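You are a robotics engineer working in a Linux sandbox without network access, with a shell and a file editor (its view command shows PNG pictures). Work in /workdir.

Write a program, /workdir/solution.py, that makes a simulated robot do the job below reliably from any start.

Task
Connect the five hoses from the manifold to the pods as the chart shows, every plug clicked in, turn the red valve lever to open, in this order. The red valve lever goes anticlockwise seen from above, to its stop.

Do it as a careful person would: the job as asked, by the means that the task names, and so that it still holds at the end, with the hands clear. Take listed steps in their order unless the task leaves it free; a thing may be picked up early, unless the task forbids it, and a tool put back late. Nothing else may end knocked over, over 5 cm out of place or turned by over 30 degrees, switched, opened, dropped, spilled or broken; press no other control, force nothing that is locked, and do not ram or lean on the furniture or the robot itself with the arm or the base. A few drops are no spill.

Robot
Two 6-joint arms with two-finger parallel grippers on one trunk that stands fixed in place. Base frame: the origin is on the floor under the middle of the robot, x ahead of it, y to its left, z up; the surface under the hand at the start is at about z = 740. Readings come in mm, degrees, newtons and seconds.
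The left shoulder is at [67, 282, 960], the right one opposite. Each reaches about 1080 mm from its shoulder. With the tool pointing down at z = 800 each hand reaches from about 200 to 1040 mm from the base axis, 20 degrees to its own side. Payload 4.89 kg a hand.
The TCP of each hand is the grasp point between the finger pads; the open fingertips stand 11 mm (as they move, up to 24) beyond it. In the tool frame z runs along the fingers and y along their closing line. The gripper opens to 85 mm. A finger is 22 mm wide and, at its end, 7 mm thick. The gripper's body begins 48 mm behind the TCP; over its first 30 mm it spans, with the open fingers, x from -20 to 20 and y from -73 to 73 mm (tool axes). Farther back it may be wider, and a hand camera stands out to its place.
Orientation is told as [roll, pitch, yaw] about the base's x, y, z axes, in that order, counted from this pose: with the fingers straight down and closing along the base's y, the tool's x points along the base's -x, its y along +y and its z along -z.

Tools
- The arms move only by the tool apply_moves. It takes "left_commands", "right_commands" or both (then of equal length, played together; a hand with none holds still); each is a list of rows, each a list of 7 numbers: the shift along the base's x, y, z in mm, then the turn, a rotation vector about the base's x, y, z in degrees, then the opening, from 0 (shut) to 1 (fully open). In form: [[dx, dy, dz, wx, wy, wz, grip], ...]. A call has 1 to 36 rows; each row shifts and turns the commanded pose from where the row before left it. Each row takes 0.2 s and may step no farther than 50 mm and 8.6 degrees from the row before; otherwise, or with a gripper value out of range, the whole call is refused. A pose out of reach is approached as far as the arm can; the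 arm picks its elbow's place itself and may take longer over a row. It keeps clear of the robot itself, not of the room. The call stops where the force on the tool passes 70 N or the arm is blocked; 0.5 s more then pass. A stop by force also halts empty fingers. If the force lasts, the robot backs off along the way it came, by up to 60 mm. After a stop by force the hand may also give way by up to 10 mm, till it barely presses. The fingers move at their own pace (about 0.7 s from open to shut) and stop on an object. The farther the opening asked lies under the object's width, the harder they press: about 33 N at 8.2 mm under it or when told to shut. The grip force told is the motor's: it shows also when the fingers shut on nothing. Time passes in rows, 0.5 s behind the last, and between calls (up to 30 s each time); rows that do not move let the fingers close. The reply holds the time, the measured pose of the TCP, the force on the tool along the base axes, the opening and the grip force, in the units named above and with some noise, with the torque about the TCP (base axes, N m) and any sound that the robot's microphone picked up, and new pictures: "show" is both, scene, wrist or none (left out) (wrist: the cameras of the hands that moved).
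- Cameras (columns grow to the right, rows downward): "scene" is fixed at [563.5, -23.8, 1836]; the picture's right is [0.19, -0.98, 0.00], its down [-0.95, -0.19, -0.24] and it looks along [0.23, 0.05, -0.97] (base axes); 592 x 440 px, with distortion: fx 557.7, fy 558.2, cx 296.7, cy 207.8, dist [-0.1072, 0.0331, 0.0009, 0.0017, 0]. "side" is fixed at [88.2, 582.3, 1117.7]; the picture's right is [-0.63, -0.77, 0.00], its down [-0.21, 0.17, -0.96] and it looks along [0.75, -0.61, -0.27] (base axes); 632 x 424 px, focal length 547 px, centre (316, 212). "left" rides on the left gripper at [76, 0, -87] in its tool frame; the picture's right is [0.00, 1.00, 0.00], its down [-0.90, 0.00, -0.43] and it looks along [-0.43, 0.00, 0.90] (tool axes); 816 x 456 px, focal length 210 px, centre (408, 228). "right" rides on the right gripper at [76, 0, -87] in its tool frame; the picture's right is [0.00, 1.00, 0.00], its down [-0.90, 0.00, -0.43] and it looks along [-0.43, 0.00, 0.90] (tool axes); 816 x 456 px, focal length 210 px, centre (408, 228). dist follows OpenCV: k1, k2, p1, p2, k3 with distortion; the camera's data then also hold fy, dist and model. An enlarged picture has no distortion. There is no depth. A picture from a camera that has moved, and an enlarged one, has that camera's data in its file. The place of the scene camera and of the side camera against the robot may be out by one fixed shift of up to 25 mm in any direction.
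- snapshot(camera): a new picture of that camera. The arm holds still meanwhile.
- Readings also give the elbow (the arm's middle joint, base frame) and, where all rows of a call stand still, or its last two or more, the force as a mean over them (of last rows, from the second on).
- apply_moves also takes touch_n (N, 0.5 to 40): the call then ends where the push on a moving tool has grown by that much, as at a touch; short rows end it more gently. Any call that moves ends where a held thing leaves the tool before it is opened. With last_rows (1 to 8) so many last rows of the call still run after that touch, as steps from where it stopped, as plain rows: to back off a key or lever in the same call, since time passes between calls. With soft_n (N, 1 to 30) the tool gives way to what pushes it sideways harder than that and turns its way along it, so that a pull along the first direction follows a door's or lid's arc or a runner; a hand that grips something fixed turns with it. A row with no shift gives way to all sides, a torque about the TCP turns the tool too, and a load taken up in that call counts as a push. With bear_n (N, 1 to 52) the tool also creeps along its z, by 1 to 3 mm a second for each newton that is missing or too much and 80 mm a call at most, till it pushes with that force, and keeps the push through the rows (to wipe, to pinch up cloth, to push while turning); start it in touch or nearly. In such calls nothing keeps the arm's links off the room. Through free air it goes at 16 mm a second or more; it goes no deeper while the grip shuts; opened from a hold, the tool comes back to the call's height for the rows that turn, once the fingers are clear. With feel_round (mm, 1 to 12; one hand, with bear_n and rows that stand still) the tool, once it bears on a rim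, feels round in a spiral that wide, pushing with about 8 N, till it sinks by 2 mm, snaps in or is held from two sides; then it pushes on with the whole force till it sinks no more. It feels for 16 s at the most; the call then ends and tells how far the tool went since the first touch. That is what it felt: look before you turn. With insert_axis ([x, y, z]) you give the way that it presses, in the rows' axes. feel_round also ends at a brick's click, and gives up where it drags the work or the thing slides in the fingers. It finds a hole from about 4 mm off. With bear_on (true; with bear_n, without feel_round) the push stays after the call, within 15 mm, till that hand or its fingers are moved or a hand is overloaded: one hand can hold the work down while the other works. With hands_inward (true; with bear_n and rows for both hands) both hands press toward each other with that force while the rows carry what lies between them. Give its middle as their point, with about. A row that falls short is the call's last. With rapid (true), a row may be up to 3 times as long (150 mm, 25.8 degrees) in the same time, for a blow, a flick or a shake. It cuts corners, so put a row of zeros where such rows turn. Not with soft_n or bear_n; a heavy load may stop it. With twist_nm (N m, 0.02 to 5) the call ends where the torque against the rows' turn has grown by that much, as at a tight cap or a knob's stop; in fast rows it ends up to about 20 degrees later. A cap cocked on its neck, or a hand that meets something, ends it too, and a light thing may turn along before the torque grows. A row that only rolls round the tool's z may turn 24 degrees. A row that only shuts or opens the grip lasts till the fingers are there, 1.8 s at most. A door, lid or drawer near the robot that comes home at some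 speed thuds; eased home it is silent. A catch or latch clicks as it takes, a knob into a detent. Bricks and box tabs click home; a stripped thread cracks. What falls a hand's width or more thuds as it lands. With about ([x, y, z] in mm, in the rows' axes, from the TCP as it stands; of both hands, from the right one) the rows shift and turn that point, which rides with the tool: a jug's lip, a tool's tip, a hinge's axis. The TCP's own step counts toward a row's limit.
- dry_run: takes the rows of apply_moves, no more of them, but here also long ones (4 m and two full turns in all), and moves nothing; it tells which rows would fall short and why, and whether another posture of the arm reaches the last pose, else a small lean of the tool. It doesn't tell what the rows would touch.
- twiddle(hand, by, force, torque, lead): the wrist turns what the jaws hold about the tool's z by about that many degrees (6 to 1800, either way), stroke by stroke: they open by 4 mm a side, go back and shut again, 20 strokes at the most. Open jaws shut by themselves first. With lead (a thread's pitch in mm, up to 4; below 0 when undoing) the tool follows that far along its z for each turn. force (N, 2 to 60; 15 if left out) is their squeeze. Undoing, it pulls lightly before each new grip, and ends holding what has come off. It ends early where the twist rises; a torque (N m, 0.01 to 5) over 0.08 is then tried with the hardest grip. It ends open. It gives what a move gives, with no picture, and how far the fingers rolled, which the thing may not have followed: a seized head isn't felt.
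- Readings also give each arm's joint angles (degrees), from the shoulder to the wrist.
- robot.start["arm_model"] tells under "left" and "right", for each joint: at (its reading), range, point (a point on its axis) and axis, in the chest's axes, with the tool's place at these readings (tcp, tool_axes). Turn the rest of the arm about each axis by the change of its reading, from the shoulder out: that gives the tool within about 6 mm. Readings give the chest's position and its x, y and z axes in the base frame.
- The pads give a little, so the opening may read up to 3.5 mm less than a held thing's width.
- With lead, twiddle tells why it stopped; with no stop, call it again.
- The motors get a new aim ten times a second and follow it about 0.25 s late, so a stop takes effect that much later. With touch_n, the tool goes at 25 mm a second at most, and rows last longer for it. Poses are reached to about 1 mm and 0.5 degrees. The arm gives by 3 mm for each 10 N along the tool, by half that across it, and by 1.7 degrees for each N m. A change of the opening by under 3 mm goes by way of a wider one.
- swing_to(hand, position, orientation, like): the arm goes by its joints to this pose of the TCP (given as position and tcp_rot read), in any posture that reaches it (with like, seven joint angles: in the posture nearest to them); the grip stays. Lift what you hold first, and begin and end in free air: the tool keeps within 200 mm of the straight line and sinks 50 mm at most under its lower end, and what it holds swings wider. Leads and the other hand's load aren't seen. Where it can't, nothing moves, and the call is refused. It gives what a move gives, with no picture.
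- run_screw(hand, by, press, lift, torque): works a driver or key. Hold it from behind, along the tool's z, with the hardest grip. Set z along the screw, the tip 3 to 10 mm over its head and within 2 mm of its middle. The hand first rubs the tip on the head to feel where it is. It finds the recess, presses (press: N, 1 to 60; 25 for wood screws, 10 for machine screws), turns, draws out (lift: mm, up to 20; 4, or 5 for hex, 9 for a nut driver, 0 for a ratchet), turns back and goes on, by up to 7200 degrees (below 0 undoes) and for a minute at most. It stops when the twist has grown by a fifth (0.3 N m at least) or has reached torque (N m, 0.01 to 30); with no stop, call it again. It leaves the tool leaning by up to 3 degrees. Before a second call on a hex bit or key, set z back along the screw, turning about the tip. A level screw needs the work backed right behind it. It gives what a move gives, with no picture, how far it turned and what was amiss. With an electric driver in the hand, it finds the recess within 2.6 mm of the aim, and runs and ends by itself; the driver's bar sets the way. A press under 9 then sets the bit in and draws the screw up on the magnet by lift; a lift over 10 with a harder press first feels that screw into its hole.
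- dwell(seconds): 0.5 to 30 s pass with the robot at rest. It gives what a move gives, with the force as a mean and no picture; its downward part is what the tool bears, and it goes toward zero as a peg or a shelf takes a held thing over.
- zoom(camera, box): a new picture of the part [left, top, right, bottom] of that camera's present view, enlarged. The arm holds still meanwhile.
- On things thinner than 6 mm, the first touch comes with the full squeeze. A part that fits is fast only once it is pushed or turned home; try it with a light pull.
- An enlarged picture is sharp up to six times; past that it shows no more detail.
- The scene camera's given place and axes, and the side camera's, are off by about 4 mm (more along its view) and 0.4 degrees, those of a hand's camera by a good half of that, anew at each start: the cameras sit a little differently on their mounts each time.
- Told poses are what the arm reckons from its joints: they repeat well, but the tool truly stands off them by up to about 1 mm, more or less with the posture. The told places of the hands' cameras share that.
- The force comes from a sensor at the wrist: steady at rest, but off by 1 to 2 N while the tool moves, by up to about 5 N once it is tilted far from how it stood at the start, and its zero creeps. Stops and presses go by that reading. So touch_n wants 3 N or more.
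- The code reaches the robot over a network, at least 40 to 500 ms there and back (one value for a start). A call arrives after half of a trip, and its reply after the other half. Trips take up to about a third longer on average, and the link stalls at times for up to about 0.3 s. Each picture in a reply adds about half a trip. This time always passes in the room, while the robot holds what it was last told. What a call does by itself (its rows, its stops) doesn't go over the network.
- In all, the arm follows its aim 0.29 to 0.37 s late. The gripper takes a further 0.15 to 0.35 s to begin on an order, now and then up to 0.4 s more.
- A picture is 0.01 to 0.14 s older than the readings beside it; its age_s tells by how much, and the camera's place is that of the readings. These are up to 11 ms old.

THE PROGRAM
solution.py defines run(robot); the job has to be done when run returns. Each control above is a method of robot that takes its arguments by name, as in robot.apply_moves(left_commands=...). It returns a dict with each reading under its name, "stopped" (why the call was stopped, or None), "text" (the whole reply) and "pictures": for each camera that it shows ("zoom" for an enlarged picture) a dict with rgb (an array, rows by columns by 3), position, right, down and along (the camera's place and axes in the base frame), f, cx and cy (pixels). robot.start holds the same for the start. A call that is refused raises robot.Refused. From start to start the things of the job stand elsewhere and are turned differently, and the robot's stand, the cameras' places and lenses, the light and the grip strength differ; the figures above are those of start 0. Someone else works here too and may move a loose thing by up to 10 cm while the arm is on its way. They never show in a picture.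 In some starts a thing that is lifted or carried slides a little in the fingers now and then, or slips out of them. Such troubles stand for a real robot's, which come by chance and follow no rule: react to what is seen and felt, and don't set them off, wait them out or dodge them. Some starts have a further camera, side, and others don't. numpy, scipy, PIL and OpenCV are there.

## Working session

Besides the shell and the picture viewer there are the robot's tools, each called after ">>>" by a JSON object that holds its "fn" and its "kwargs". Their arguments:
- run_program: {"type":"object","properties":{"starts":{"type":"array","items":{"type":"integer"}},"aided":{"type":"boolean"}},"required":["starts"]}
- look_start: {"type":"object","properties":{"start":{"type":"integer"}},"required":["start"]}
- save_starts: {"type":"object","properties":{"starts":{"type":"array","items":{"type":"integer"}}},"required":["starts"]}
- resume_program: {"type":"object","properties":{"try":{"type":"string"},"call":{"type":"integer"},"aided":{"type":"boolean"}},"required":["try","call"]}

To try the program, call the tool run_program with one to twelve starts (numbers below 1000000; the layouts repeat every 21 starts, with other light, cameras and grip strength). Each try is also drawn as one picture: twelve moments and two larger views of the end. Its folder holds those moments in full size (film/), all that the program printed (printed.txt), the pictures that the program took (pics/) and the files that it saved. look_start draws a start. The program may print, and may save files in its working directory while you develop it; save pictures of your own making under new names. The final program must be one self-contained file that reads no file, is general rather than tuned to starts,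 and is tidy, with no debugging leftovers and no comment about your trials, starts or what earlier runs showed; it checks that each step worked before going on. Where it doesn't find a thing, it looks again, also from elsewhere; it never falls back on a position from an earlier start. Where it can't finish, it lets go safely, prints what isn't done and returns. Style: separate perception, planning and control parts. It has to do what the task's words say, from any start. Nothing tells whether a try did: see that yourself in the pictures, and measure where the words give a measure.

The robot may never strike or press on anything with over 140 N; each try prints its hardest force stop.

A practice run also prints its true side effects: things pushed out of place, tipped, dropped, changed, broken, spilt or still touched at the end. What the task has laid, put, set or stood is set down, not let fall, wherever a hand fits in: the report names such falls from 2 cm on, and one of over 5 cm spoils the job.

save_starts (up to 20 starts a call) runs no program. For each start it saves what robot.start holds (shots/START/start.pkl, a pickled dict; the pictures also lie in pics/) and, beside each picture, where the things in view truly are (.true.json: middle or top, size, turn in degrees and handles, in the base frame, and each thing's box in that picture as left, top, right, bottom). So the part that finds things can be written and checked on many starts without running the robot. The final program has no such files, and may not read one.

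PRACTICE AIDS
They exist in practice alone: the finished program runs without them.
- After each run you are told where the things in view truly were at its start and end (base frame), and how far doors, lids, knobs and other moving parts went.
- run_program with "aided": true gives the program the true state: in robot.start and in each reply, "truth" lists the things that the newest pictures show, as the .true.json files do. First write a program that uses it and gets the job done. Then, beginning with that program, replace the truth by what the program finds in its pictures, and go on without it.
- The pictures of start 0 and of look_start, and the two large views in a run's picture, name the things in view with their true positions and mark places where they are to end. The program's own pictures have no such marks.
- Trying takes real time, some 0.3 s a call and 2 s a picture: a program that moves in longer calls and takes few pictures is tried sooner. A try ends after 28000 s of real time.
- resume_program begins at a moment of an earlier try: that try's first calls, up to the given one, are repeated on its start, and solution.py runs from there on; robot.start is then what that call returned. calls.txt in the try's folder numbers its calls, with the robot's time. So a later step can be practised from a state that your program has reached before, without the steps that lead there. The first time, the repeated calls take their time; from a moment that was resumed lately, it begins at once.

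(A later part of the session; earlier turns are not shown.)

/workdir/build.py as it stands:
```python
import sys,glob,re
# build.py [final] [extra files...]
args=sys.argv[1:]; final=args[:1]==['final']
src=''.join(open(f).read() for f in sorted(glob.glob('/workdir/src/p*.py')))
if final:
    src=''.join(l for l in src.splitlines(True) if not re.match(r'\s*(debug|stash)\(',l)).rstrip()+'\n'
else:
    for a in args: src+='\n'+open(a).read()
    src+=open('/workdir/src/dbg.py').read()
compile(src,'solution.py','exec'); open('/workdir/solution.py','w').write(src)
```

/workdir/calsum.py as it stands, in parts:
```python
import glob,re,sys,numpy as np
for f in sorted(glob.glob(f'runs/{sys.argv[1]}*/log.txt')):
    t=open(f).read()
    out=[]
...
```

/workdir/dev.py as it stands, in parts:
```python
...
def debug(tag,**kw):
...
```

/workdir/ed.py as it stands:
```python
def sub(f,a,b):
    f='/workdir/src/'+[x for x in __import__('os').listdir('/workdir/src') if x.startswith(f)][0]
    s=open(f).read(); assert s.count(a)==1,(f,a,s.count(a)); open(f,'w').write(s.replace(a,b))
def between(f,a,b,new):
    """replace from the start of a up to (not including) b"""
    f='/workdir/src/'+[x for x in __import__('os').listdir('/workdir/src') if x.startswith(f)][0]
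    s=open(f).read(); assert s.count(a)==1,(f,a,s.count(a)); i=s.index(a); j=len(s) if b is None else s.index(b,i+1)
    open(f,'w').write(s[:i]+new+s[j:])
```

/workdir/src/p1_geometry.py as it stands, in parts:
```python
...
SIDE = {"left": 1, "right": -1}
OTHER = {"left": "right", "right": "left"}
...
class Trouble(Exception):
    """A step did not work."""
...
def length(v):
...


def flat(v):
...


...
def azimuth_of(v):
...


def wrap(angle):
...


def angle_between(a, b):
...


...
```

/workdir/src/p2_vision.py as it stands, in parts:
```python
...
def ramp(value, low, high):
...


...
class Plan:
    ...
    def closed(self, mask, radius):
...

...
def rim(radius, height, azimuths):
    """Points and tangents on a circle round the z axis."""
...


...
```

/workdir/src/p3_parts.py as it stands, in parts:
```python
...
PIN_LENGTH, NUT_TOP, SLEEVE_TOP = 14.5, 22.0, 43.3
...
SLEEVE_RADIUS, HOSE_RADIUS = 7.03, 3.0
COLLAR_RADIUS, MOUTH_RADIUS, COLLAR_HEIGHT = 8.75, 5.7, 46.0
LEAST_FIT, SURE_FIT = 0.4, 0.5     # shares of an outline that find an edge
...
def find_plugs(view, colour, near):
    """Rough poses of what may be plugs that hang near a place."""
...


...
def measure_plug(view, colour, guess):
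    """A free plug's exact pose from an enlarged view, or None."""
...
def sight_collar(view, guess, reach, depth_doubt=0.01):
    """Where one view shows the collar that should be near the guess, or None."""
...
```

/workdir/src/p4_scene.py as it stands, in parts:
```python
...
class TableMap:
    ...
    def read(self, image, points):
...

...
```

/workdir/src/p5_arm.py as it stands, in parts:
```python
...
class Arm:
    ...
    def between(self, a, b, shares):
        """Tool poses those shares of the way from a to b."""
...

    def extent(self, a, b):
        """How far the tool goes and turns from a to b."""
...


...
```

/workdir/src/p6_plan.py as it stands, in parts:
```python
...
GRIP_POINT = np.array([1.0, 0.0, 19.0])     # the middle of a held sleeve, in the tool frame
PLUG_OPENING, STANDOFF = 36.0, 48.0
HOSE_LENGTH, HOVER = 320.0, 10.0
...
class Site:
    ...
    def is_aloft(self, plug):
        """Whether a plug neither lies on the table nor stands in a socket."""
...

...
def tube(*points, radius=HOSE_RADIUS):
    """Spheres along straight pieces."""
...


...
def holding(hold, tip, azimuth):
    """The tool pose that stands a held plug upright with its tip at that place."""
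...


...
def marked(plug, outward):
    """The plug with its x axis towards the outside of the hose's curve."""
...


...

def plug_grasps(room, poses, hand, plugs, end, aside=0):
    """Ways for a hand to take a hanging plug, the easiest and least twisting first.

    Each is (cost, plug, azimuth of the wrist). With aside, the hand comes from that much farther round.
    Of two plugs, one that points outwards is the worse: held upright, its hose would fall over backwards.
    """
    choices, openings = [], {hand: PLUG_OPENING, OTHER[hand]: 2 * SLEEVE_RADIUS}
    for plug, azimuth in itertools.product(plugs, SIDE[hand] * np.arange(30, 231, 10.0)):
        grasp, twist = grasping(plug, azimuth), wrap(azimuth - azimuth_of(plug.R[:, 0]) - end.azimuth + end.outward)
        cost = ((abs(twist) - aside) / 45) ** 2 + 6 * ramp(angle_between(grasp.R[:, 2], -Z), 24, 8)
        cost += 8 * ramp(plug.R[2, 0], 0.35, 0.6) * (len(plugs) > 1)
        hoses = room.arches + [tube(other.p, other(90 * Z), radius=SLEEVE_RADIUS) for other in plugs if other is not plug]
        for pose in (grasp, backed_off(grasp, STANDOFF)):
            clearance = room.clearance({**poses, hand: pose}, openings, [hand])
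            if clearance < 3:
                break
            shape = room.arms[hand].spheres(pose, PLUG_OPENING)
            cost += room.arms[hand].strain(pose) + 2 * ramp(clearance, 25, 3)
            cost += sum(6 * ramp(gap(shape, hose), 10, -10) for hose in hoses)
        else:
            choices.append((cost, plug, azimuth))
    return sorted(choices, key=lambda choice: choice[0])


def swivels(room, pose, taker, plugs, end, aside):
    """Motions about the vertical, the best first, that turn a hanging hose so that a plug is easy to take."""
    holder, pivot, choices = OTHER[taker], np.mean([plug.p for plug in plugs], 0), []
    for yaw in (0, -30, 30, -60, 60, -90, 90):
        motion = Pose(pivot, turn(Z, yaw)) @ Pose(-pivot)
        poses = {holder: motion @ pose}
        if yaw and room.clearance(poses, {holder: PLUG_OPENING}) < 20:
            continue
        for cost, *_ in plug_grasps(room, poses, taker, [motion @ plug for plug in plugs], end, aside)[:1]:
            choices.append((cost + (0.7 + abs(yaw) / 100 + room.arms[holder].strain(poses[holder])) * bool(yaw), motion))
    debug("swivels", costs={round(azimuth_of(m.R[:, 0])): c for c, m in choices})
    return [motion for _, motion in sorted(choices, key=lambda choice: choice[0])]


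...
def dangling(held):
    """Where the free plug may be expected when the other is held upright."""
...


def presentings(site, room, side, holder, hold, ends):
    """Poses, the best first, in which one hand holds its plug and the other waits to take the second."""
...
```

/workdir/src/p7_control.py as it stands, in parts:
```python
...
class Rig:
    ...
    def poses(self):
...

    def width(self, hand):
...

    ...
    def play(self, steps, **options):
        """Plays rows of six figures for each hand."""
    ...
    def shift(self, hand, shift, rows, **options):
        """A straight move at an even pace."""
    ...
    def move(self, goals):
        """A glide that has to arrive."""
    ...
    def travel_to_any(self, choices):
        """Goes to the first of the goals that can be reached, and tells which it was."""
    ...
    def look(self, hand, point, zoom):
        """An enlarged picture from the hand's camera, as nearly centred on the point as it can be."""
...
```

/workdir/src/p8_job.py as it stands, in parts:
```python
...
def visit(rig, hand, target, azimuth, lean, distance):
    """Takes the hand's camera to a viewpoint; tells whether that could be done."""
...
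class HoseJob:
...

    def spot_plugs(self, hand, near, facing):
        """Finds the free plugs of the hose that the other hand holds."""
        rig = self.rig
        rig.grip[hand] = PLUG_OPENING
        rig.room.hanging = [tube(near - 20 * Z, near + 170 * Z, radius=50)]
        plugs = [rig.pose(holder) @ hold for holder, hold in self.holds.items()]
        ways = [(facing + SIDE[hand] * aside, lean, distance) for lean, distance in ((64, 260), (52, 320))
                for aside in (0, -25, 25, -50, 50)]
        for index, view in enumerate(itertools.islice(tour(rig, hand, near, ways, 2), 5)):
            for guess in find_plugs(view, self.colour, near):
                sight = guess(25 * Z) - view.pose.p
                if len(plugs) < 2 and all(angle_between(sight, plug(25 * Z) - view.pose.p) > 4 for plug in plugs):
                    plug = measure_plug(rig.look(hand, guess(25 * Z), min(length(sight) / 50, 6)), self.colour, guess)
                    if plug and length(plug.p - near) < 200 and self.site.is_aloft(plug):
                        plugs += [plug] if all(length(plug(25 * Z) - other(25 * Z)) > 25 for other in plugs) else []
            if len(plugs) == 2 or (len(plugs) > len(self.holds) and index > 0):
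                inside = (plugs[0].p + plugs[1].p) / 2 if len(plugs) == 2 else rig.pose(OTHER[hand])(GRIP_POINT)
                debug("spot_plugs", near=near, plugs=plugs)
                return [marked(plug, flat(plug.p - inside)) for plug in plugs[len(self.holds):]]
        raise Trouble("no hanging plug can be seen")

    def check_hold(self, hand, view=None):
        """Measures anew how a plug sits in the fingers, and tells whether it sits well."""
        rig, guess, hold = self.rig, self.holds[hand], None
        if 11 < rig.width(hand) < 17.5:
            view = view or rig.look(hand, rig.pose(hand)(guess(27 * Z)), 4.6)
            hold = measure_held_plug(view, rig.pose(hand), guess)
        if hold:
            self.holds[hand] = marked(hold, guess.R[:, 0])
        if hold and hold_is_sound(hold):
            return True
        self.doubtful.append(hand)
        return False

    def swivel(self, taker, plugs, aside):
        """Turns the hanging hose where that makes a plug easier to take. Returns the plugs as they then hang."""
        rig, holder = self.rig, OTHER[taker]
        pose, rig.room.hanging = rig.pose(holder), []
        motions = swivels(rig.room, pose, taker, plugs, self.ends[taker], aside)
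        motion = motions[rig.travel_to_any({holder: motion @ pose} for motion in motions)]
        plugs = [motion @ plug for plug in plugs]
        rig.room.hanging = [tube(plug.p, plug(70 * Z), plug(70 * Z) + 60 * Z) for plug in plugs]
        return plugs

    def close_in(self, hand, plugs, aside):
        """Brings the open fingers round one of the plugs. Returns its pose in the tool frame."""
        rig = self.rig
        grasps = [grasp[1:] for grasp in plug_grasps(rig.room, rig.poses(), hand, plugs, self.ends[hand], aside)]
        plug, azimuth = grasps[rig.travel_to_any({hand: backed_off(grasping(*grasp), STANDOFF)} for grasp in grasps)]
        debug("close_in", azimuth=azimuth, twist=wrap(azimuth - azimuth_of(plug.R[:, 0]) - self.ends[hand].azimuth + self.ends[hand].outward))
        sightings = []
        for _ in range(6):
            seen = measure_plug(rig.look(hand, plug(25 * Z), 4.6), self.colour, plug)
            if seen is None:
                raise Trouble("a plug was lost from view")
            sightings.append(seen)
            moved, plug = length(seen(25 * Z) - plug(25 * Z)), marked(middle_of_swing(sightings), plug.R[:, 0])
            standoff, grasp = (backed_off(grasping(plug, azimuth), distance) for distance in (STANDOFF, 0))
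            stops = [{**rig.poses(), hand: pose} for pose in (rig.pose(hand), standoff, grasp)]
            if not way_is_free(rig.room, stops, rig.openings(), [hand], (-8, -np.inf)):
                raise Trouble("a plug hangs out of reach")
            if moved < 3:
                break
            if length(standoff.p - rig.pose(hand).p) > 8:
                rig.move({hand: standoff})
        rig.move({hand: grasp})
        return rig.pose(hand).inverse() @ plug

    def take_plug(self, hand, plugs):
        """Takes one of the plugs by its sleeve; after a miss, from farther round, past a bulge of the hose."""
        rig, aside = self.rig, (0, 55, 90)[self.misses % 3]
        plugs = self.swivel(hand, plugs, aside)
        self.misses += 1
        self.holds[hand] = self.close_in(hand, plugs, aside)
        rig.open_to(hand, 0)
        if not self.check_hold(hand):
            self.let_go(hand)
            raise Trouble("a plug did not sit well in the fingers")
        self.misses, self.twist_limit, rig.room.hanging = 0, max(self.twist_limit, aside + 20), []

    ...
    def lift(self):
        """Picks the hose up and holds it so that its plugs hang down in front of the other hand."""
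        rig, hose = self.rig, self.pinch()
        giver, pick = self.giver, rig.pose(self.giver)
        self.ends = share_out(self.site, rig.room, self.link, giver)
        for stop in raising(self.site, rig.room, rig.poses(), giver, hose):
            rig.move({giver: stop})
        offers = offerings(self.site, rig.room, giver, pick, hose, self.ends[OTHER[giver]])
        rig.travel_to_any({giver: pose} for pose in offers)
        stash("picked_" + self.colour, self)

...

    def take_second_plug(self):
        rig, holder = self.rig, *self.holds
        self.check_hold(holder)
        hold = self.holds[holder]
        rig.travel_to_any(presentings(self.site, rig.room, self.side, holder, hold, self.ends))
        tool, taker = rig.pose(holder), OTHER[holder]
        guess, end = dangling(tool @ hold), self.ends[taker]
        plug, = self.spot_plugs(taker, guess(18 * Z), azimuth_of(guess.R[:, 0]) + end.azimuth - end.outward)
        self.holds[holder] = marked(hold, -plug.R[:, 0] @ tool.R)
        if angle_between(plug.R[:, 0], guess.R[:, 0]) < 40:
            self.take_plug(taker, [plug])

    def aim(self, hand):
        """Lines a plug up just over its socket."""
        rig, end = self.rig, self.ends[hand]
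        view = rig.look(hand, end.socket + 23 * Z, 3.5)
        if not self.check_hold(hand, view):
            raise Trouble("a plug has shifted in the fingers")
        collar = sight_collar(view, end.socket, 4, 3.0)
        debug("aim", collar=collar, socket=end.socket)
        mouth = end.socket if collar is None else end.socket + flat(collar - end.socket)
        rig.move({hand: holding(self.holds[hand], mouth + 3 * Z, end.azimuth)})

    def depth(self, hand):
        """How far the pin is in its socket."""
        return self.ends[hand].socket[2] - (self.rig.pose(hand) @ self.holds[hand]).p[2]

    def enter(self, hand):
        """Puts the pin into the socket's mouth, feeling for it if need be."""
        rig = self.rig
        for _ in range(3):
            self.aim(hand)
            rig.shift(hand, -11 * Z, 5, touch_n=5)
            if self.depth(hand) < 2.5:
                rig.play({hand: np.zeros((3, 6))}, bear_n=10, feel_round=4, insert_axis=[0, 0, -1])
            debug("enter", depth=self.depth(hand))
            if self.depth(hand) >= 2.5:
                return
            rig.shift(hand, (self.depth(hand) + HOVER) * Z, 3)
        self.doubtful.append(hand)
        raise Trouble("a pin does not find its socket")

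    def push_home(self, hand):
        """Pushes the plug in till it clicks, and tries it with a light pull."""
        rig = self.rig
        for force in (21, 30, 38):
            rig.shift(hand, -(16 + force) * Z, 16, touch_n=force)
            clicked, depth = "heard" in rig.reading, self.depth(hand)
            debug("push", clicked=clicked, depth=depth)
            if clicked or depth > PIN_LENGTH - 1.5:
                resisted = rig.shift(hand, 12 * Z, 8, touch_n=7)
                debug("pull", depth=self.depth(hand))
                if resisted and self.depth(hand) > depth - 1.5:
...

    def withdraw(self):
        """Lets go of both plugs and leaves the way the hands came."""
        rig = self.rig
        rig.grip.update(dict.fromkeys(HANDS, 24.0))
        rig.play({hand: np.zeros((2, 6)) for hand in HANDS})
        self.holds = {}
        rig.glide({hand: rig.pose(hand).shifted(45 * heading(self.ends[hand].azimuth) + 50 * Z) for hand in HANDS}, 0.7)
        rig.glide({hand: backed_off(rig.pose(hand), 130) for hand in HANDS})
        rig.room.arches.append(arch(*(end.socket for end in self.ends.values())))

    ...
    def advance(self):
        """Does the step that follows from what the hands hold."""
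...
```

View /workdir/v/s.png

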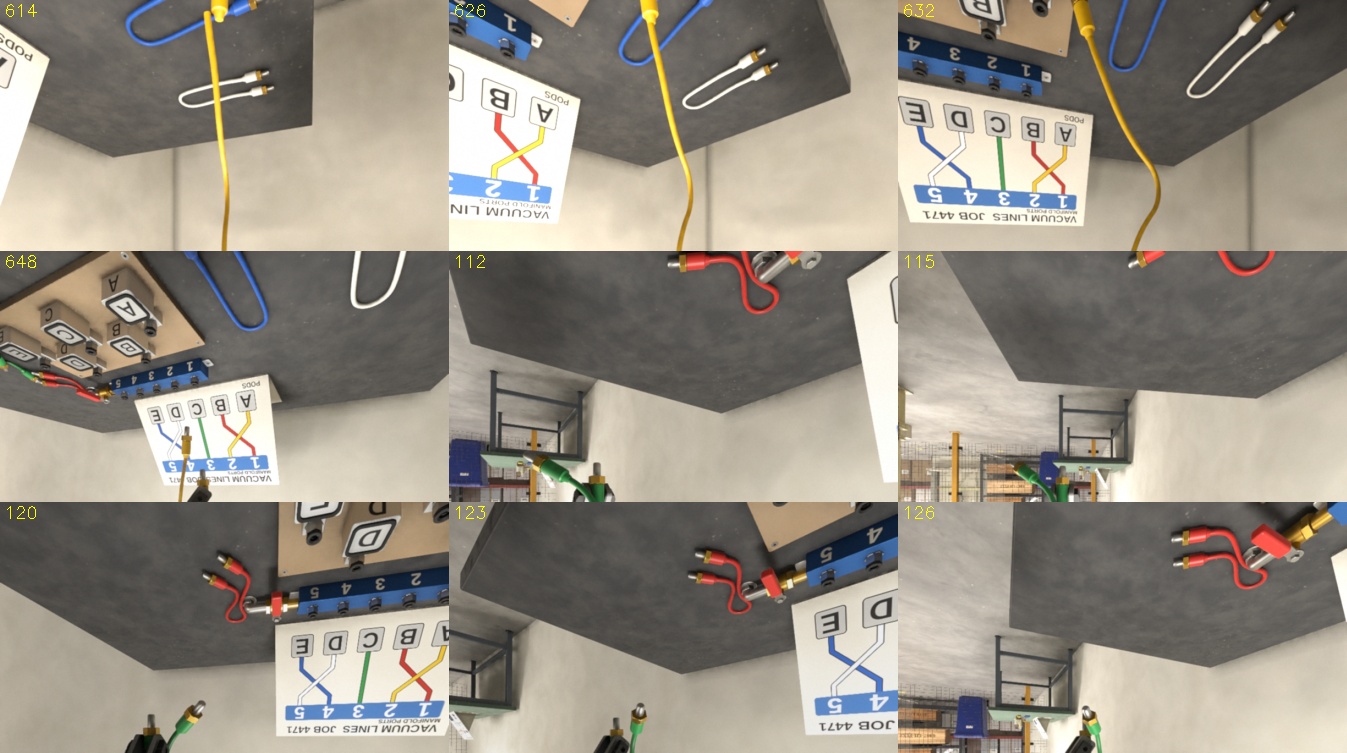

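```bash
cd /workdir && cat > ev.sh <<'EOF'
#!/bin/bash
# ev.sh RUN FROMLINE TOLINE : events only, with call numbers
awk -v a=$2 -v b=$3 '/^[0-9]+ /{c=$1} NR>=a&&NR<=b&&(/# (pick|spot_plugs|close_in|TROUBLE|step|enter|push|aim)/||/heard/||/== [pbd]/){ if(/heard/){sub(/.*heard/,"heard")}; print c,$0}' /workdir/runs/$1/log.txt | sed -e 's/  *# //' -e 's/near=[^]]*\] //' -e 's/ doubtful=\[\]//' -e 's/ giver=None//' -e 's/\([0-9]\{2,\}\)\.[0-9]*/\1/g' -e 's/  */ /g' -e 's/TROUBLE what=/!/' | cut -c1-${4:-130}
EOF
chmod +x ev.sh; ./ev.sh 030_start56 447 1340 | grep -v step
```

```text
153!no hanging plug can be seen
168pick pose=[777 -93 772 ]^[ 0. 0. -1.] bend=[758 -85 743 ] ends=[ 760 -206 751 ] opening=24
179 == picked_green
183spot_plugs plugs=[[ 678 -178 945]^[ 0.47 -0.15 0.87], [ 733 -185 978]^[ 0.78 -0.29 0.56]]
184close_in azimuth=110 twist=-155
202!no hanging plug can be seen
212!no hanging plug can be seen
223!no hanging plug can be seen
240pick pose=[722 291 764 ]^[ 0. 0. -1.] bend=[743 272 743 ] ends=[758 392 755 ] opening=24
251 == picked_green
258spot_plugs plugs=[[643 337 955]^[ 0.53 -0.25 0.81]]
260close_in azimuth=-70 twist=-62
261!a plug hangs out of reach
268spot_plugs plugs=[[643 339 955]^[ 0.35 -0.48 0.8 ]]
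269close_in azimuth=-100 twist=-90
277!no hanging plug can be seen
279!no hanging plug can be seen
282!no hanging plug can be seen
298pick pose=[811 -89 776 ]^[ 0. 0. -1.] bend=[837 -85 751 ] ends=[ 782 -199 749 ] opening=24
310 == picked_green
318spot_plugs plugs=[[ 702 -208 948]^[0.42 0.4 0.82]]
319close_in azimuth=70 twist=112
320!a plug hangs out of reach
329spot_plugs plugs=[[ 702 -209 947]^[0.43 0.38 0.82]]
330close_in azimuth=80 twist=120
339!no hanging plug can be seen
341!no hanging plug can be seen
343!no hanging plug can be seen
359pick pose=[893 337 764 ]^[ 0. 0. -1.] bend=[893 338 743 ] ends=[835 422 757 ] opening=24
370 == picked_green
374spot_plugs plugs=[[617 315 911]^[0.59 0.02 0.81], [ 694 310 1025]^[ 0.4 -0.02 0.91]]
376close_in azimuth=-100 twist=39
388spot_plugs plugs=[[734 260 990]^[-0.01 -0.01 1. ], [700 287 808]^[ 0.46 -0.27 0.84]]
394spot_plugs plugs=[[794 189 990]^[0. 0. 1.], [799 233 806]^[ 0. -0.52 0.86]]
399spot_plugs plugs=[[735 189 989]^[0. 0. 1.], [701 215 805]^[ 0.44 -0.25 0.86]]
405spot_plugs plugs=[[ 795 189 1050]^[-0. 0. 1.], [804 237 869]^[-0.02 -0.42 0.91]]
407close_in azimuth=80 twist=-26
408!a plug was lost from view
413spot_plugs plugs=[[735 259 989]^[-0. 0. 1.], [699 289 807]^[ 0.46 -0.28 0.84]]
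419spot_plugs plugs=[[795 190 990]^[-0. 0. 1.], [806 223 800]^[-0. -0.51 0.86]]
424spot_plugs plugs=[[734 190 990]^[0. 0. 1.], [693 218 809]^[ 0.46 -0.26 0.85]]
430spot_plugs plugs=[[ 795 190 1049]^[-0. -0. 1.], [801 236 868]^[-0. -0.49 0.87]]
435spot_plugs plugs=[[735 188 989]^[-0. -0. 1.], [697 215 807]^[ 0.46 -0.27 0.84]]
441spot_plugs plugs=[[ 794 190 1050]^[-0. 0. 1.], [799 232 865]^[ 0.01 -0.5 0.86]]
446spot_plugs plugs=[[735 189 989]^[ 0. -0. 1.], [693 221 812]^[ 0.43 -0.25 0.87]]
452spot_plugs plugs=[[ 795 189 1050]^[-0. 0. 1.], [806 222 860]^[ 0. -0.5 0.86]]
457spot_plugs plugs=[[734 190 989]^[ 0. -0. 1.], [696 212 805]^[ 0.45 -0.23 0.86]]
463spot_plugs plugs=[[ 795 190 1050]^[-0. 0. 1.], [801 238 869]^[ 0. -0.51 0.86]]
468spot_plugs plugs=[[735 189 990 ]^[0. 0. 1.], [697 217 807]^[ 0.47 -0.28 0.84]]
474spot_plugs plugs=[[ 794 189 1049]^[-0. 0.01 1. ], [799 234 867 ]^[ 0.01 -0.43 0.9 ]]
476close_in azimuth=80 twist=-32
477!a plug hangs out of reach
491spot_plugs plugs=[[734 259 990]^[-0. 0. 1.], [708 292 807]^[ 0.4 -0.25 0.88]]
497spot_plugs plugs=[[794 189 989]^[-0. -0. 1.], [771 239 807 ]^[ 0.29 -0.43 0.85]]
502spot_plugs plugs=[[ 735 189 1050]^[0. 0. 1.], [694 221 867]^[ 0.49 -0.28 0.82]]
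508spot_plugs plugs=[[735 260 990]^[-0. 0. 1.], [714 307 806]^[ 0.27 -0.43 0.86]]
513spot_plugs plugs=[[734 190 990]^[0.01 0. 1. ], [682 197 808]^[ 0.57 -0. 0.82]]
518spot_plugs plugs=[[ 796 189 1049]^[-0.01 0. 1. ], [776 229 863]^[ 0.24 -0.37 0.9 ]]
519!none of the poses can be reached
```

```bash
cd /workdir && python3 - <<'EOF'
import glob,re
for f in sorted(glob.glob('runs/0[0-3]*/log.txt')):
    L=open(f).read().split('\n'); closed={}; phase=''
    for i,l in enumerate(L):
        if l.startswith('  == ') or l.startswith('  # pick') or l.startswith('  # close_in') or l.startswith('  # aim'): phase=l[4:16]
        m=re.match(r'(\d+) t([\d.]+)',l)
        if not m: continue
        t=float(m.group(2))
        for h,w,g in re.findall(r' ([LR]) \[.*? w([\d.]+)/([\d.-]+)',l):
            w=float(w);g=float(g)
            if g>10 and w>3 and h not in closed: closed[h]=t
            elif h in closed and g<5 and w>20: del closed[h]
            elif h in closed and w<3:
                print(f[5:16],m.group(1),h,'held %.0fs'%(t-closed.pop(h)),phase,'|',l.split('/')[-1][5:110])
EOF
```

```text
024_start18 222 R held 5s  both_red | stopped in row 10 (right hand): the held thing left the tool; the commanded pose is now the measured one
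026_start9/ 182 L held 6s  both_blue | stopped in row 12 (left hand): the held thing left the tool; the commanded pose is now the measured one
029_start36 70 R held 6s  both_green | stopped in row 12 (right hand): the held thing left the tool; the commanded pose is now the measured one
029_start36 85 R held 6s  both_green | 
029_start36 363 R held 24s  both_white | stopped in row 11 (right hand): the held thing left the tool; the commanded pose is now the measured one
```

```bash
cd /workdir && python3 - <<'EOF'
from ed import *
between('p8','    def aim(self, hand):','    def withdraw(self):','''    def aim(self, hand):
        """Lines a plug up just over its socket, with both measured in one picture."""
        rig, end = self.rig, self.ends[hand]
        view = rig.look(hand, end.socket + 23 * Z, 3.5)
        sound, collar = self.check_hold(hand, view), sight_collar(view, end.socket, 6, 3.0)
        debug("aim", collar=collar, socket=end.socket)
        end.socket = end.socket if collar is None else collar
        pose = holding(self.holds[hand], end.socket + 3 * Z, end.azimuth)
        usable = self.seated and rig.width(hand) > 11 and max(rig.room.arms[hand].extent(rig.pose(hand), pose)) < 20
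        if not sound and not usable:
            raise Trouble("a plug has shifted in the fingers")
        rig.move({hand: pose})

    def depth(self, hand):
        """How far the pin is in its socket."""
        return self.ends[hand].socket[2] - (self.rig.pose(hand) @ self.holds[hand]).p[2]

    def enter(self, hand, careful=False):
        """Puts the pin into the socket as far as the seal, feeling for the way in if it stops on the rim."""
        rig = self.rig
        for _ in range(3):
            if self.depth(hand) > -HOVER / 2:
                rig.shift(hand, (self.depth(hand) + HOVER) * Z, 6, touch_n=15)
            self.aim(hand)
            rig.shift(hand, -11 * Z, 5, touch_n=5)
            if careful or self.depth(hand) < SEAL_DEPTH:
                rig.play({hand: np.zeros((3, 6))}, bear_n=10, feel_round=4, insert_axis=[0, 0, -1])
            debug("enter", depth=self.depth(hand))
            if self.depth(hand) >= SEAL_DEPTH:
                return
        self.doubtful.append(hand)
        raise Trouble("a pin does not find its socket")

    def clicks_in(self, hand, force):
        """Pushes the plug in; tells whether it went home and withstands a light pull."""
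        rig = self.rig
        rig.shift(hand, -(16 + force) * Z, 16, touch_n=force)
        clicked, depth = "heard" in rig.reading, self.depth(hand)
        debug("push", clicked=clicked, depth=depth)
        if not clicked and depth < PIN_LENGTH - 1.5:
            return False
        resisted = rig.shift(hand, 12 * Z, 8, touch_n=7)
        debug("pull", depth=self.depth(hand))
        return resisted and self.depth(hand) > depth - 1.5

    def push_home(self, hand):
        """Pushes the plug in till it clicks; sets it anew where it does not advance."""
        for force in (21, 21, 26, 32, 38):
            if self.clicks_in(hand, force):
                self.seated.append(hand)
                return
            if self.depth(hand) < SEAL_DEPTH + 3:
                self.enter(hand, careful=True)
        self.doubtful.append(hand)
        raise Trouble("a plug does not click in")

''')
sub('p3','COLLAR_RADIUS, MOUTH_RADIUS, COLLAR_HEIGHT = 8.75, 5.7, 46.0','COLLAR_RADIUS, MOUTH_RADIUS, COLLAR_HEIGHT, SEAL_DEPTH = 8.75, 5.7, 46.0, 3.6')
EOF
cat mock.py; sed -n 1,189p src/p5_arm.py | grep -v '^$' | sed -n 95,175p
```

```text
# kinematic mock: python3 mock.py [layouts...] ; env J=jitter mm, V=1 verbose, ROT=random heading
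import dev,json,os,copy,time
from dev import *
VERB[0]=bool(os.environ.get('V')); J=float(os.environ.get('J',0)); rng=np.random.default_rng(int(os.environ.get('SEED',0)))
rig0,site0,links=ST('024_start7','known')
class Robot:
    class Refused(Exception): pass
    def __init__(s): s.p={h:parking(h) for h in HANDS}; s.w=dict.fromkeys(HANDS,85.); s.t=0; s.job=None; s.low={}
    def reply(s,stopped=None,**k):
        r=dict(stopped=stopped,time=s.t,**k)
        for h in HANDS:
            r[h+'_position']=s.p[h].p; r[h+'_tcp_rot']=Rotation.from_matrix(s.p[h].R@TOOL_DOWN).as_euler('xyz',degrees=True); r[h+'_width']=s.w[h]; r[h+'_contact_force']=np.zeros(3)
        return r
    def dwell(s,seconds): return s.reply()
    def apply_moves(s,touch_n=None,**kw):
        rows={h:kw[h+'_commands'] for h in HANDS if h+'_commands' in kw}; n=len(list(rows.values())[0]); assert 1<=n<=36 and all(len(r)==n for r in rows.values())
        s.t+=n*.2+.8
        f=sys._getframe(1); names=[]
        while f: names.append(f.f_code.co_name); f=f.f_back
        who=[x for x in names if x not in('command','play','glide','move','travel','travel_to_any','shift','visit','tour','open_to')][0]
        for i in range(n):
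            for h,R in rows.items():
                r=np.array(R[i]); assert length(r[:3])<=50 and length(r[3:6])<=8.6 and 0<=r[6]<=1,r
                s.p[h]=Pose(s.p[h].p+r[:3],Rotation.from_rotvec(r[3:6],degrees=True).as_matrix()@s.p[h].R)
                if r[6]>0: s.w[h]=r[6]*85
                elif who in('pinch','take_plug','open_valve','push_lever') and (who!='pinch' or not r[:3].any()): s.w[h]={'pinch':5.5,'take_plug':14.4}.get(who,0)
                if touch_n:
                    if who=='pinch' and s.p[h].p[2]<764: s.p[h].p[2]=763.5; return s.reply('touch')
                    if who=='push_home':
                        d=s.job.depth(h)
                        if r[2]>0 or d>14.5: s.p[h].p[2]=s.job.ends[h].socket[2]-14.5+(s.p[h].p-(s.p[h]@s.job.holds[h]).p)[2]; return s.reply('touch',heard='snap')
                        s.rig.reading=s.reply()
            if who not in('pinch','push_home','enter','open_valve','push_lever') and (i%2 or i==n-1):
                for k,c,lim in (('c',s.rig.room.clearance(s.p,s.w,list(rows)),0),('h',min(s.rig.room.hose_clearance(h,s.p[h],s.w[h]) for h in rows) if who not in('close_in','take_plug','let_go') else 99,-14)):
                    if c<lim: s.low[k+':'+who]=min(s.low.get(k+':'+who,0),round(max(c,-999)))
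        return s.reply()
class V:
    def __init__(s,pose): s.pose=pose
Rig.look=lambda s,h,p,z:V(s.pose(h)@s.camera(h))
dev.still_lies=lambda *a:True; dev.sight_collar=lambda *a:None; dev.measure_held_plug=lambda v,t,h:h; dev.measure_plug=lambda v,c,g:g
class TM:
    def __init__(s,v,m,*a): s.m=m; s.plan=s
    def hose(s,c): return 1 if length(flat(R.hose.points.mean(0)-s.m))<330 else None
    def oblong(s,m): return [R.hose.points.mean(0)]
dev.TableMap=TM; dev.find_hose=lambda *a:R.hose
def plugs(view,colour,near):
    job=R.job
    if job.holds: (h,hold),=job.holds.items(); return [dangling(job.rig.pose(h)@hold)]
    t=job.rig.pose(job.giver); return [Pose(t(24*Z)-205*Z+k*50*unit(flat(t.R@R.across))) for k in (1,-1)]
dev.find_plugs=plugs
_r=raising
def raising(site,room,now,hand,hose):
    R.across=np.cross(Z,hose.legs())@now[hand].R; w=_r(site,room,now,hand,hose); R.note='b%d a%d'%(length(flat(now[hand].p-hose.bend)),angle_between(w[-1].R[:,2],-Z)+.5); return w
dev.raising=raising
dev.print=lambda *a:R.msgs.append(a[0].split(': ')[-1])
def layout(s):
    T=set()
    for f in glob.glob(f'shots/{s}/pics/*.true.json'):
        d=json.load(open(f)); d=d if isinstance(d,list) else d.get('things',d)
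        T|={(t['name'],tuple(t['centre'])) for t in d}
    return T
for s in map(int,sys.argv[1:] or range(21)):
    T=layout(s); y0=[c for n,c in T if 'lever' in n][0][1]+170
    rig,site=copy.deepcopy((rig0,site0)); R=rig.robot=Robot(); R.rig=rig; rig.reading=R.reply()
    site.shift(y0*Y); site.sockets={h:v+y0*Y for h,v in site.sockets.items()}; ch=rig.room.solids[-1]; ch.pose=ch.pose.shifted(y0*Y); rig.room.solids=site.boxes()+[ch]
    out=[]
    for link in working_order(links):
        c=link.colour; P_=[np.array(x) for n,x in T if n==c+' hose plug']; H=[np.array(x) for n,x in T if n==c+' hose']
        m=flat(P_[0]+P_[1])/2+743*Z; u=unit(flat(H[0]-m)); m=m+flat(rng.uniform(-J,J,3))
        if os.environ.get('ROT'): m=m+90*u; u=heading(rng.uniform(0,360)); m=m-90*u
        w=23*np.cross(Z,u)
        pts=tube(m+25*u+w,*[m+155*u+w*np.cos(a)+u*23*np.sin(a) for a in np.linspace(0,np.pi,12)],m+25*u-w)[:,:3]
        R.hose=LyingHose(pts,unit(np.gradient(pts,axis=0)),{o:np.full(len(pts),5.) for o in TUBE_OPENINGS},m+178*u,m+10*u)
        R.job=job=HoseJob(rig,site,link); R.low={}; R.msgs=[]; R.note=''
        try: assert job.connect()
        except (Trouble,AssertionError) as e: out.append(f'{c} FAIL {set(R.msgs)} bend={R.hose.bend}'); break
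        if R.low or R.msgs or job.twist_limit>45 or R.note not in ('b0 a72','b1 a72'): out.append(f'{c} {R.note} {R.low or ""} {R.msgs or ""} {"tw%d"%job.twist_limit if job.twist_limit>45 else ""}')
    print(s,y0,'t%d'%R.t,' | '.join(out).replace("'",""),flush=True)
        local = self.pose.inverse()(points)
        beyond = np.maximum(np.array(self.low) - local, local - np.array(self.high))
        return length(np.maximum(beyond, 0)) + np.minimum(beyond.max(-1), 0)
    def corners(self):
        return self.pose(list(itertools.product(*zip(self.low, self.high))))
@dataclass
class Room:
    """The arms and what they have to keep off: solid things, connected hoses and a hanging one."""
    arms: dict
    solids: list = field(default_factory=list)
    arches: list = field(default_factory=list)
    hanging: list = field(default_factory=list)
    def clearance(self, poses, openings, moving=None):
        """The least gap between the arms, and between the moving arms and anything solid."""
        shapes = {hand: self.arms[hand].spheres(pose, openings[hand]) for hand, pose in poses.items()}
        moving = moving or list(poses)
        if any(shapes[hand] is None for hand in moving):
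            return -np.inf
        known = [shape for shape in shapes.values() if shape is not None]
        gaps = [gap(*known) - 8] if len(known) == 2 else []
        for shape in (shapes[hand] for hand in moving):
            gaps.append(np.min(shape[:, 2] - shape[:, 3]) - TABLE_Z)
            gaps += [np.min(box.distance(shape[:, :3]) - shape[:, 3]) for box in self.solids]
        return float(min(gaps))
    def hose_clearance(self, hand, pose, opening):
        shape = self.arms[hand].spheres(pose, opening)
        if shape is None or not self.arches + self.hanging:
            return np.inf
        return gap(shape, np.vstack(self.arches + self.hanging))
def leaning(azimuth, lean):
    """Tool axes with the wrist leaning towards the azimuth and the camera on the underside."""
    return turn(Z, azimuth - 180) @ turn(Y, -lean) @ TOOL_DOWN
def way_is_free(room, stops, openings, moving, margin):
    """Whether the arms keep the margins (from solid things, from hoses) all along the stops."""
    for here, there in zip(stops, stops[1:]):
        far, turned = np.max([room.arms[hand].extent(here[hand], there[hand]) for hand in moving], 0)
        shares = np.linspace(0, 1, int(max(far / 25, turned / 8)) + 2)[1:]
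        for step in zip(*(room.arms[hand].between(here[hand], there[hand], shares) for hand in HANDS)):
            poses = dict(zip(HANDS, step))
            if room.clearance(poses, openings, moving) < margin[0]:
                return False
            if any(room.hose_clearance(hand, poses[hand], openings[hand]) < margin[1] for hand in moving):
                return False
    return True
def plan_route(room, now, goals, openings):
    """Stops (a pose for each hand) that lead to the goals without touching anything."""
    end, moving = {**now, **goals}, list(goals)
    if room.clearance(end, openings, moving) < -5:
        raise NoWay("a pose is out of reach or blocked")
    margin = (min(12, max(room.clearance(now, openings, moving), -20) - 2, room.clearance(end, openings, moving) - 2),
              min(20, *(room.hose_clearance(h, at[h], openings[h]) - 3 for h in moving for at in (now, end))))
    def via(poses, height, back):
        return {hand: Pose([pose.p[0] - back, pose.p[1] + back * SIDE[hand], max(pose.p[2], height)], pose.R)
                if hand in goals else pose for hand, pose in poses.items()}
    top = max(poses[hand].p[2] for hand in moving for poses in (now, end))
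    routes = [[end]]
    for height, back in itertools.product((top, TABLE_Z + 280, TABLE_Z + 380), (0, 70, 140)):
        first, last = via(now, height, back), via(end, height, back)
        routes += [[first, end], [last, end], [first, last, end]]
    for stops in routes:
        if way_is_free(room, [now] + stops, openings, moving, margin):
            return [{hand: stop[hand] for hand in moving} for stop in stops]
    raise NoWay("no free way to a pose")
```

```bash
cd /workdir && python3 - <<'EOF'
from ed import *
between('p8','    def spot_plugs(self','    def check_hold(','''    def plugs_in_view(self, hand, place, known):
        """The hose's plugs that the hand's camera shows hanging near a place, besides the known ones."""
        rig, plugs = self.rig, list(known)
        view = rig.look(hand, place, 2)
        for guess in find_plugs(view, self.colour, place):
            sight = guess(25 * Z) - view.pose.p
            if len(plugs) < 2 and all(angle_between(sight, plug(25 * Z) - view.pose.p) > 4 for plug in plugs):
                plug = measure_plug(rig.look(hand, guess(25 * Z), min(length(sight) / 50, 6)), self.colour, guess)
                if (plug and length(plug.p - place) < 200 and self.site.is_aloft(plug)
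                        and all(length(plug(25 * Z) - other(25 * Z)) > 25 for other in plugs)):
                    plugs.append(plug)
        return plugs[len(known):]

    def spot_plugs(self, hand, near, facing):
        """Finds the free plugs of the hose that the other hand holds, looking from several sides and heights."""
        rig = self.rig
        rig.grip[hand] = PLUG_OPENING
        rig.room.hanging = [tube(near - 20 * Z, near + 170 * Z, radius=50)]
        plugs = [rig.pose(holder) @ hold for holder, hold in self.holds.items()]
        places = (near + rise * Z for lean, distance in ((64, 260), (52, 320))
                  for aside, rise in ((0, 0), (-25, -80), (25, 50), (-50, 0), (50, -80), (-85, 50), (85, 0))
                  if visit(rig, hand, near + rise * Z, facing + SIDE[hand] * aside, lean, distance))
        for index, place in enumerate(itertools.islice(places, 6)):
            plugs += self.plugs_in_view(hand, place, plugs)
            if len(plugs) == 2 or (len(plugs) > len(self.holds) and index > 0):
                middles = [plug(25 * Z) for plug in plugs] + [rig.pose(OTHER[hand])(GRIP_POINT)]
                debug("spot_plugs", near=near, plugs=plugs)
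                return [marked(plug, flat(plug(25 * Z) - np.mean(middles[:2], 0))) for plug in plugs[len(self.holds):]]
        raise Trouble("no hanging plug can be seen")

''')
between('p8','    def take_second_plug(self):','    def aim(self','''    def take_second_plug(self):
        """Holds the first plug upright and takes the other; offers it anew if it hangs to another side than thought."""
        rig, holder = self.rig, *self.holds
        taker = OTHER[holder]
        for _ in range(2):
            self.check_hold(holder)
            hold, end = self.holds[holder], self.ends[taker]
            rig.travel_to_any(presentings(self.site, rig.room, self.side, holder, hold, self.ends))
            guess = dangling(rig.pose(holder) @ hold)
            plug, = self.spot_plugs(taker, guess(18 * Z), azimuth_of(guess.R[:, 0]) + end.azimuth - end.outward)
            self.holds[holder] = marked(hold, -plug.R[:, 0] @ rig.pose(holder).R)
            if angle_between(flat(plug.R[:, 0]), flat(guess.R[:, 0])) < 40:
                break
        self.take_plug(taker, [plug])

''')
sub('p6','''        cost += 8 * ramp(plug.R[2, 0], 0.35, 0.6) * (len(plugs) > 1)
''','''        cost += 8 * ramp(plug.R[2, 0], 0.35, 0.6) * (len(plugs) > 1)
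        cost += 6 * ramp(abs(wrap(azimuth - azimuth_of(plug.R @ (-0.4, 0, -1)))), 70, 30) * first
''')
sub('p6','def plug_grasps(room, poses, hand, plugs, end, aside=0):','def plug_grasps(room, poses, hand, plugs, end, aside=0, first=True):')
sub('p6','''    Of two plugs, one that points outwards is the worse: held upright, its hose would fall over backwards.
''','''    Once the first plug is held upright, its hose must not fall over backwards nor onto the hand.
''')
sub('p6','def swivels(room, pose, taker, plugs, end, aside):','def swivels(room, pose, taker, plugs, *wishes):')
sub('p6','[motion @ plug for plug in plugs], end, aside)[:1]','[motion @ plug for plug in plugs], *wishes)[:1]')
sub('p8','def swivel(self, taker, plugs, aside):','def swivel(self, taker, plugs, wishes):')
sub('p8','swivels(rig.room, pose, taker, plugs, self.ends[taker], aside)','swivels(rig.room, pose, taker, plugs, *wishes)')
sub('p8','def close_in(self, hand, plugs, aside):','def close_in(self, hand, plugs, wishes):')
sub('p8','plug_grasps(rig.room, rig.poses(), hand, plugs, self.ends[hand], aside)','plug_grasps(rig.room, rig.poses(), hand, plugs, *wishes)')
sub('p8','''        plugs = self.swivel(hand, plugs, aside)
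        self.misses += 1
        self.holds[hand] = self.close_in(hand, plugs, aside)''','''        wishes = self.ends[hand], aside, not self.holds
        plugs = self.swivel(hand, plugs, wishes)
        self.misses += 1
        self.holds[hand] = self.close_in(hand, plugs, wishes)''')
sub('p8','''        giver, pick = self.giver, rig.pose(self.giver)
''','''        giver, pick, self.misses = self.giver, rig.pose(self.giver), 0
''')
s=open('mock.py').read()
s=s.replace("if who=='push_home':","if who=='clicks_in':").replace("('pinch','push_home','enter'","('pinch','clicks_in','enter'")
open('mock.py','w').write(s)
EOF
(python3 mock.py 0 5 8 & python3 mock.py 14 17 4 & python3 mock.py 11 2 19 & wait) 2>&1 | cut -c1-250
```

```text
0 0.0 t515 
11 -100.0 t501 blue b54 a72   
14 100.0 t562 red b113 a72   
5 50.0 t532 
17 0.0 t512 
2 0.0 t525 red b47 a72   
8 -100.0 t500 blue b41 a72    | red b6 a72   
4 -50.0 t519 
19 -50.0 t502 blue b24 a72 {c:let_go: -999, c:take_second_plug: -999}  
```

```bash
cd /workdir && python3 build.py; nproc
```

```text
2
```

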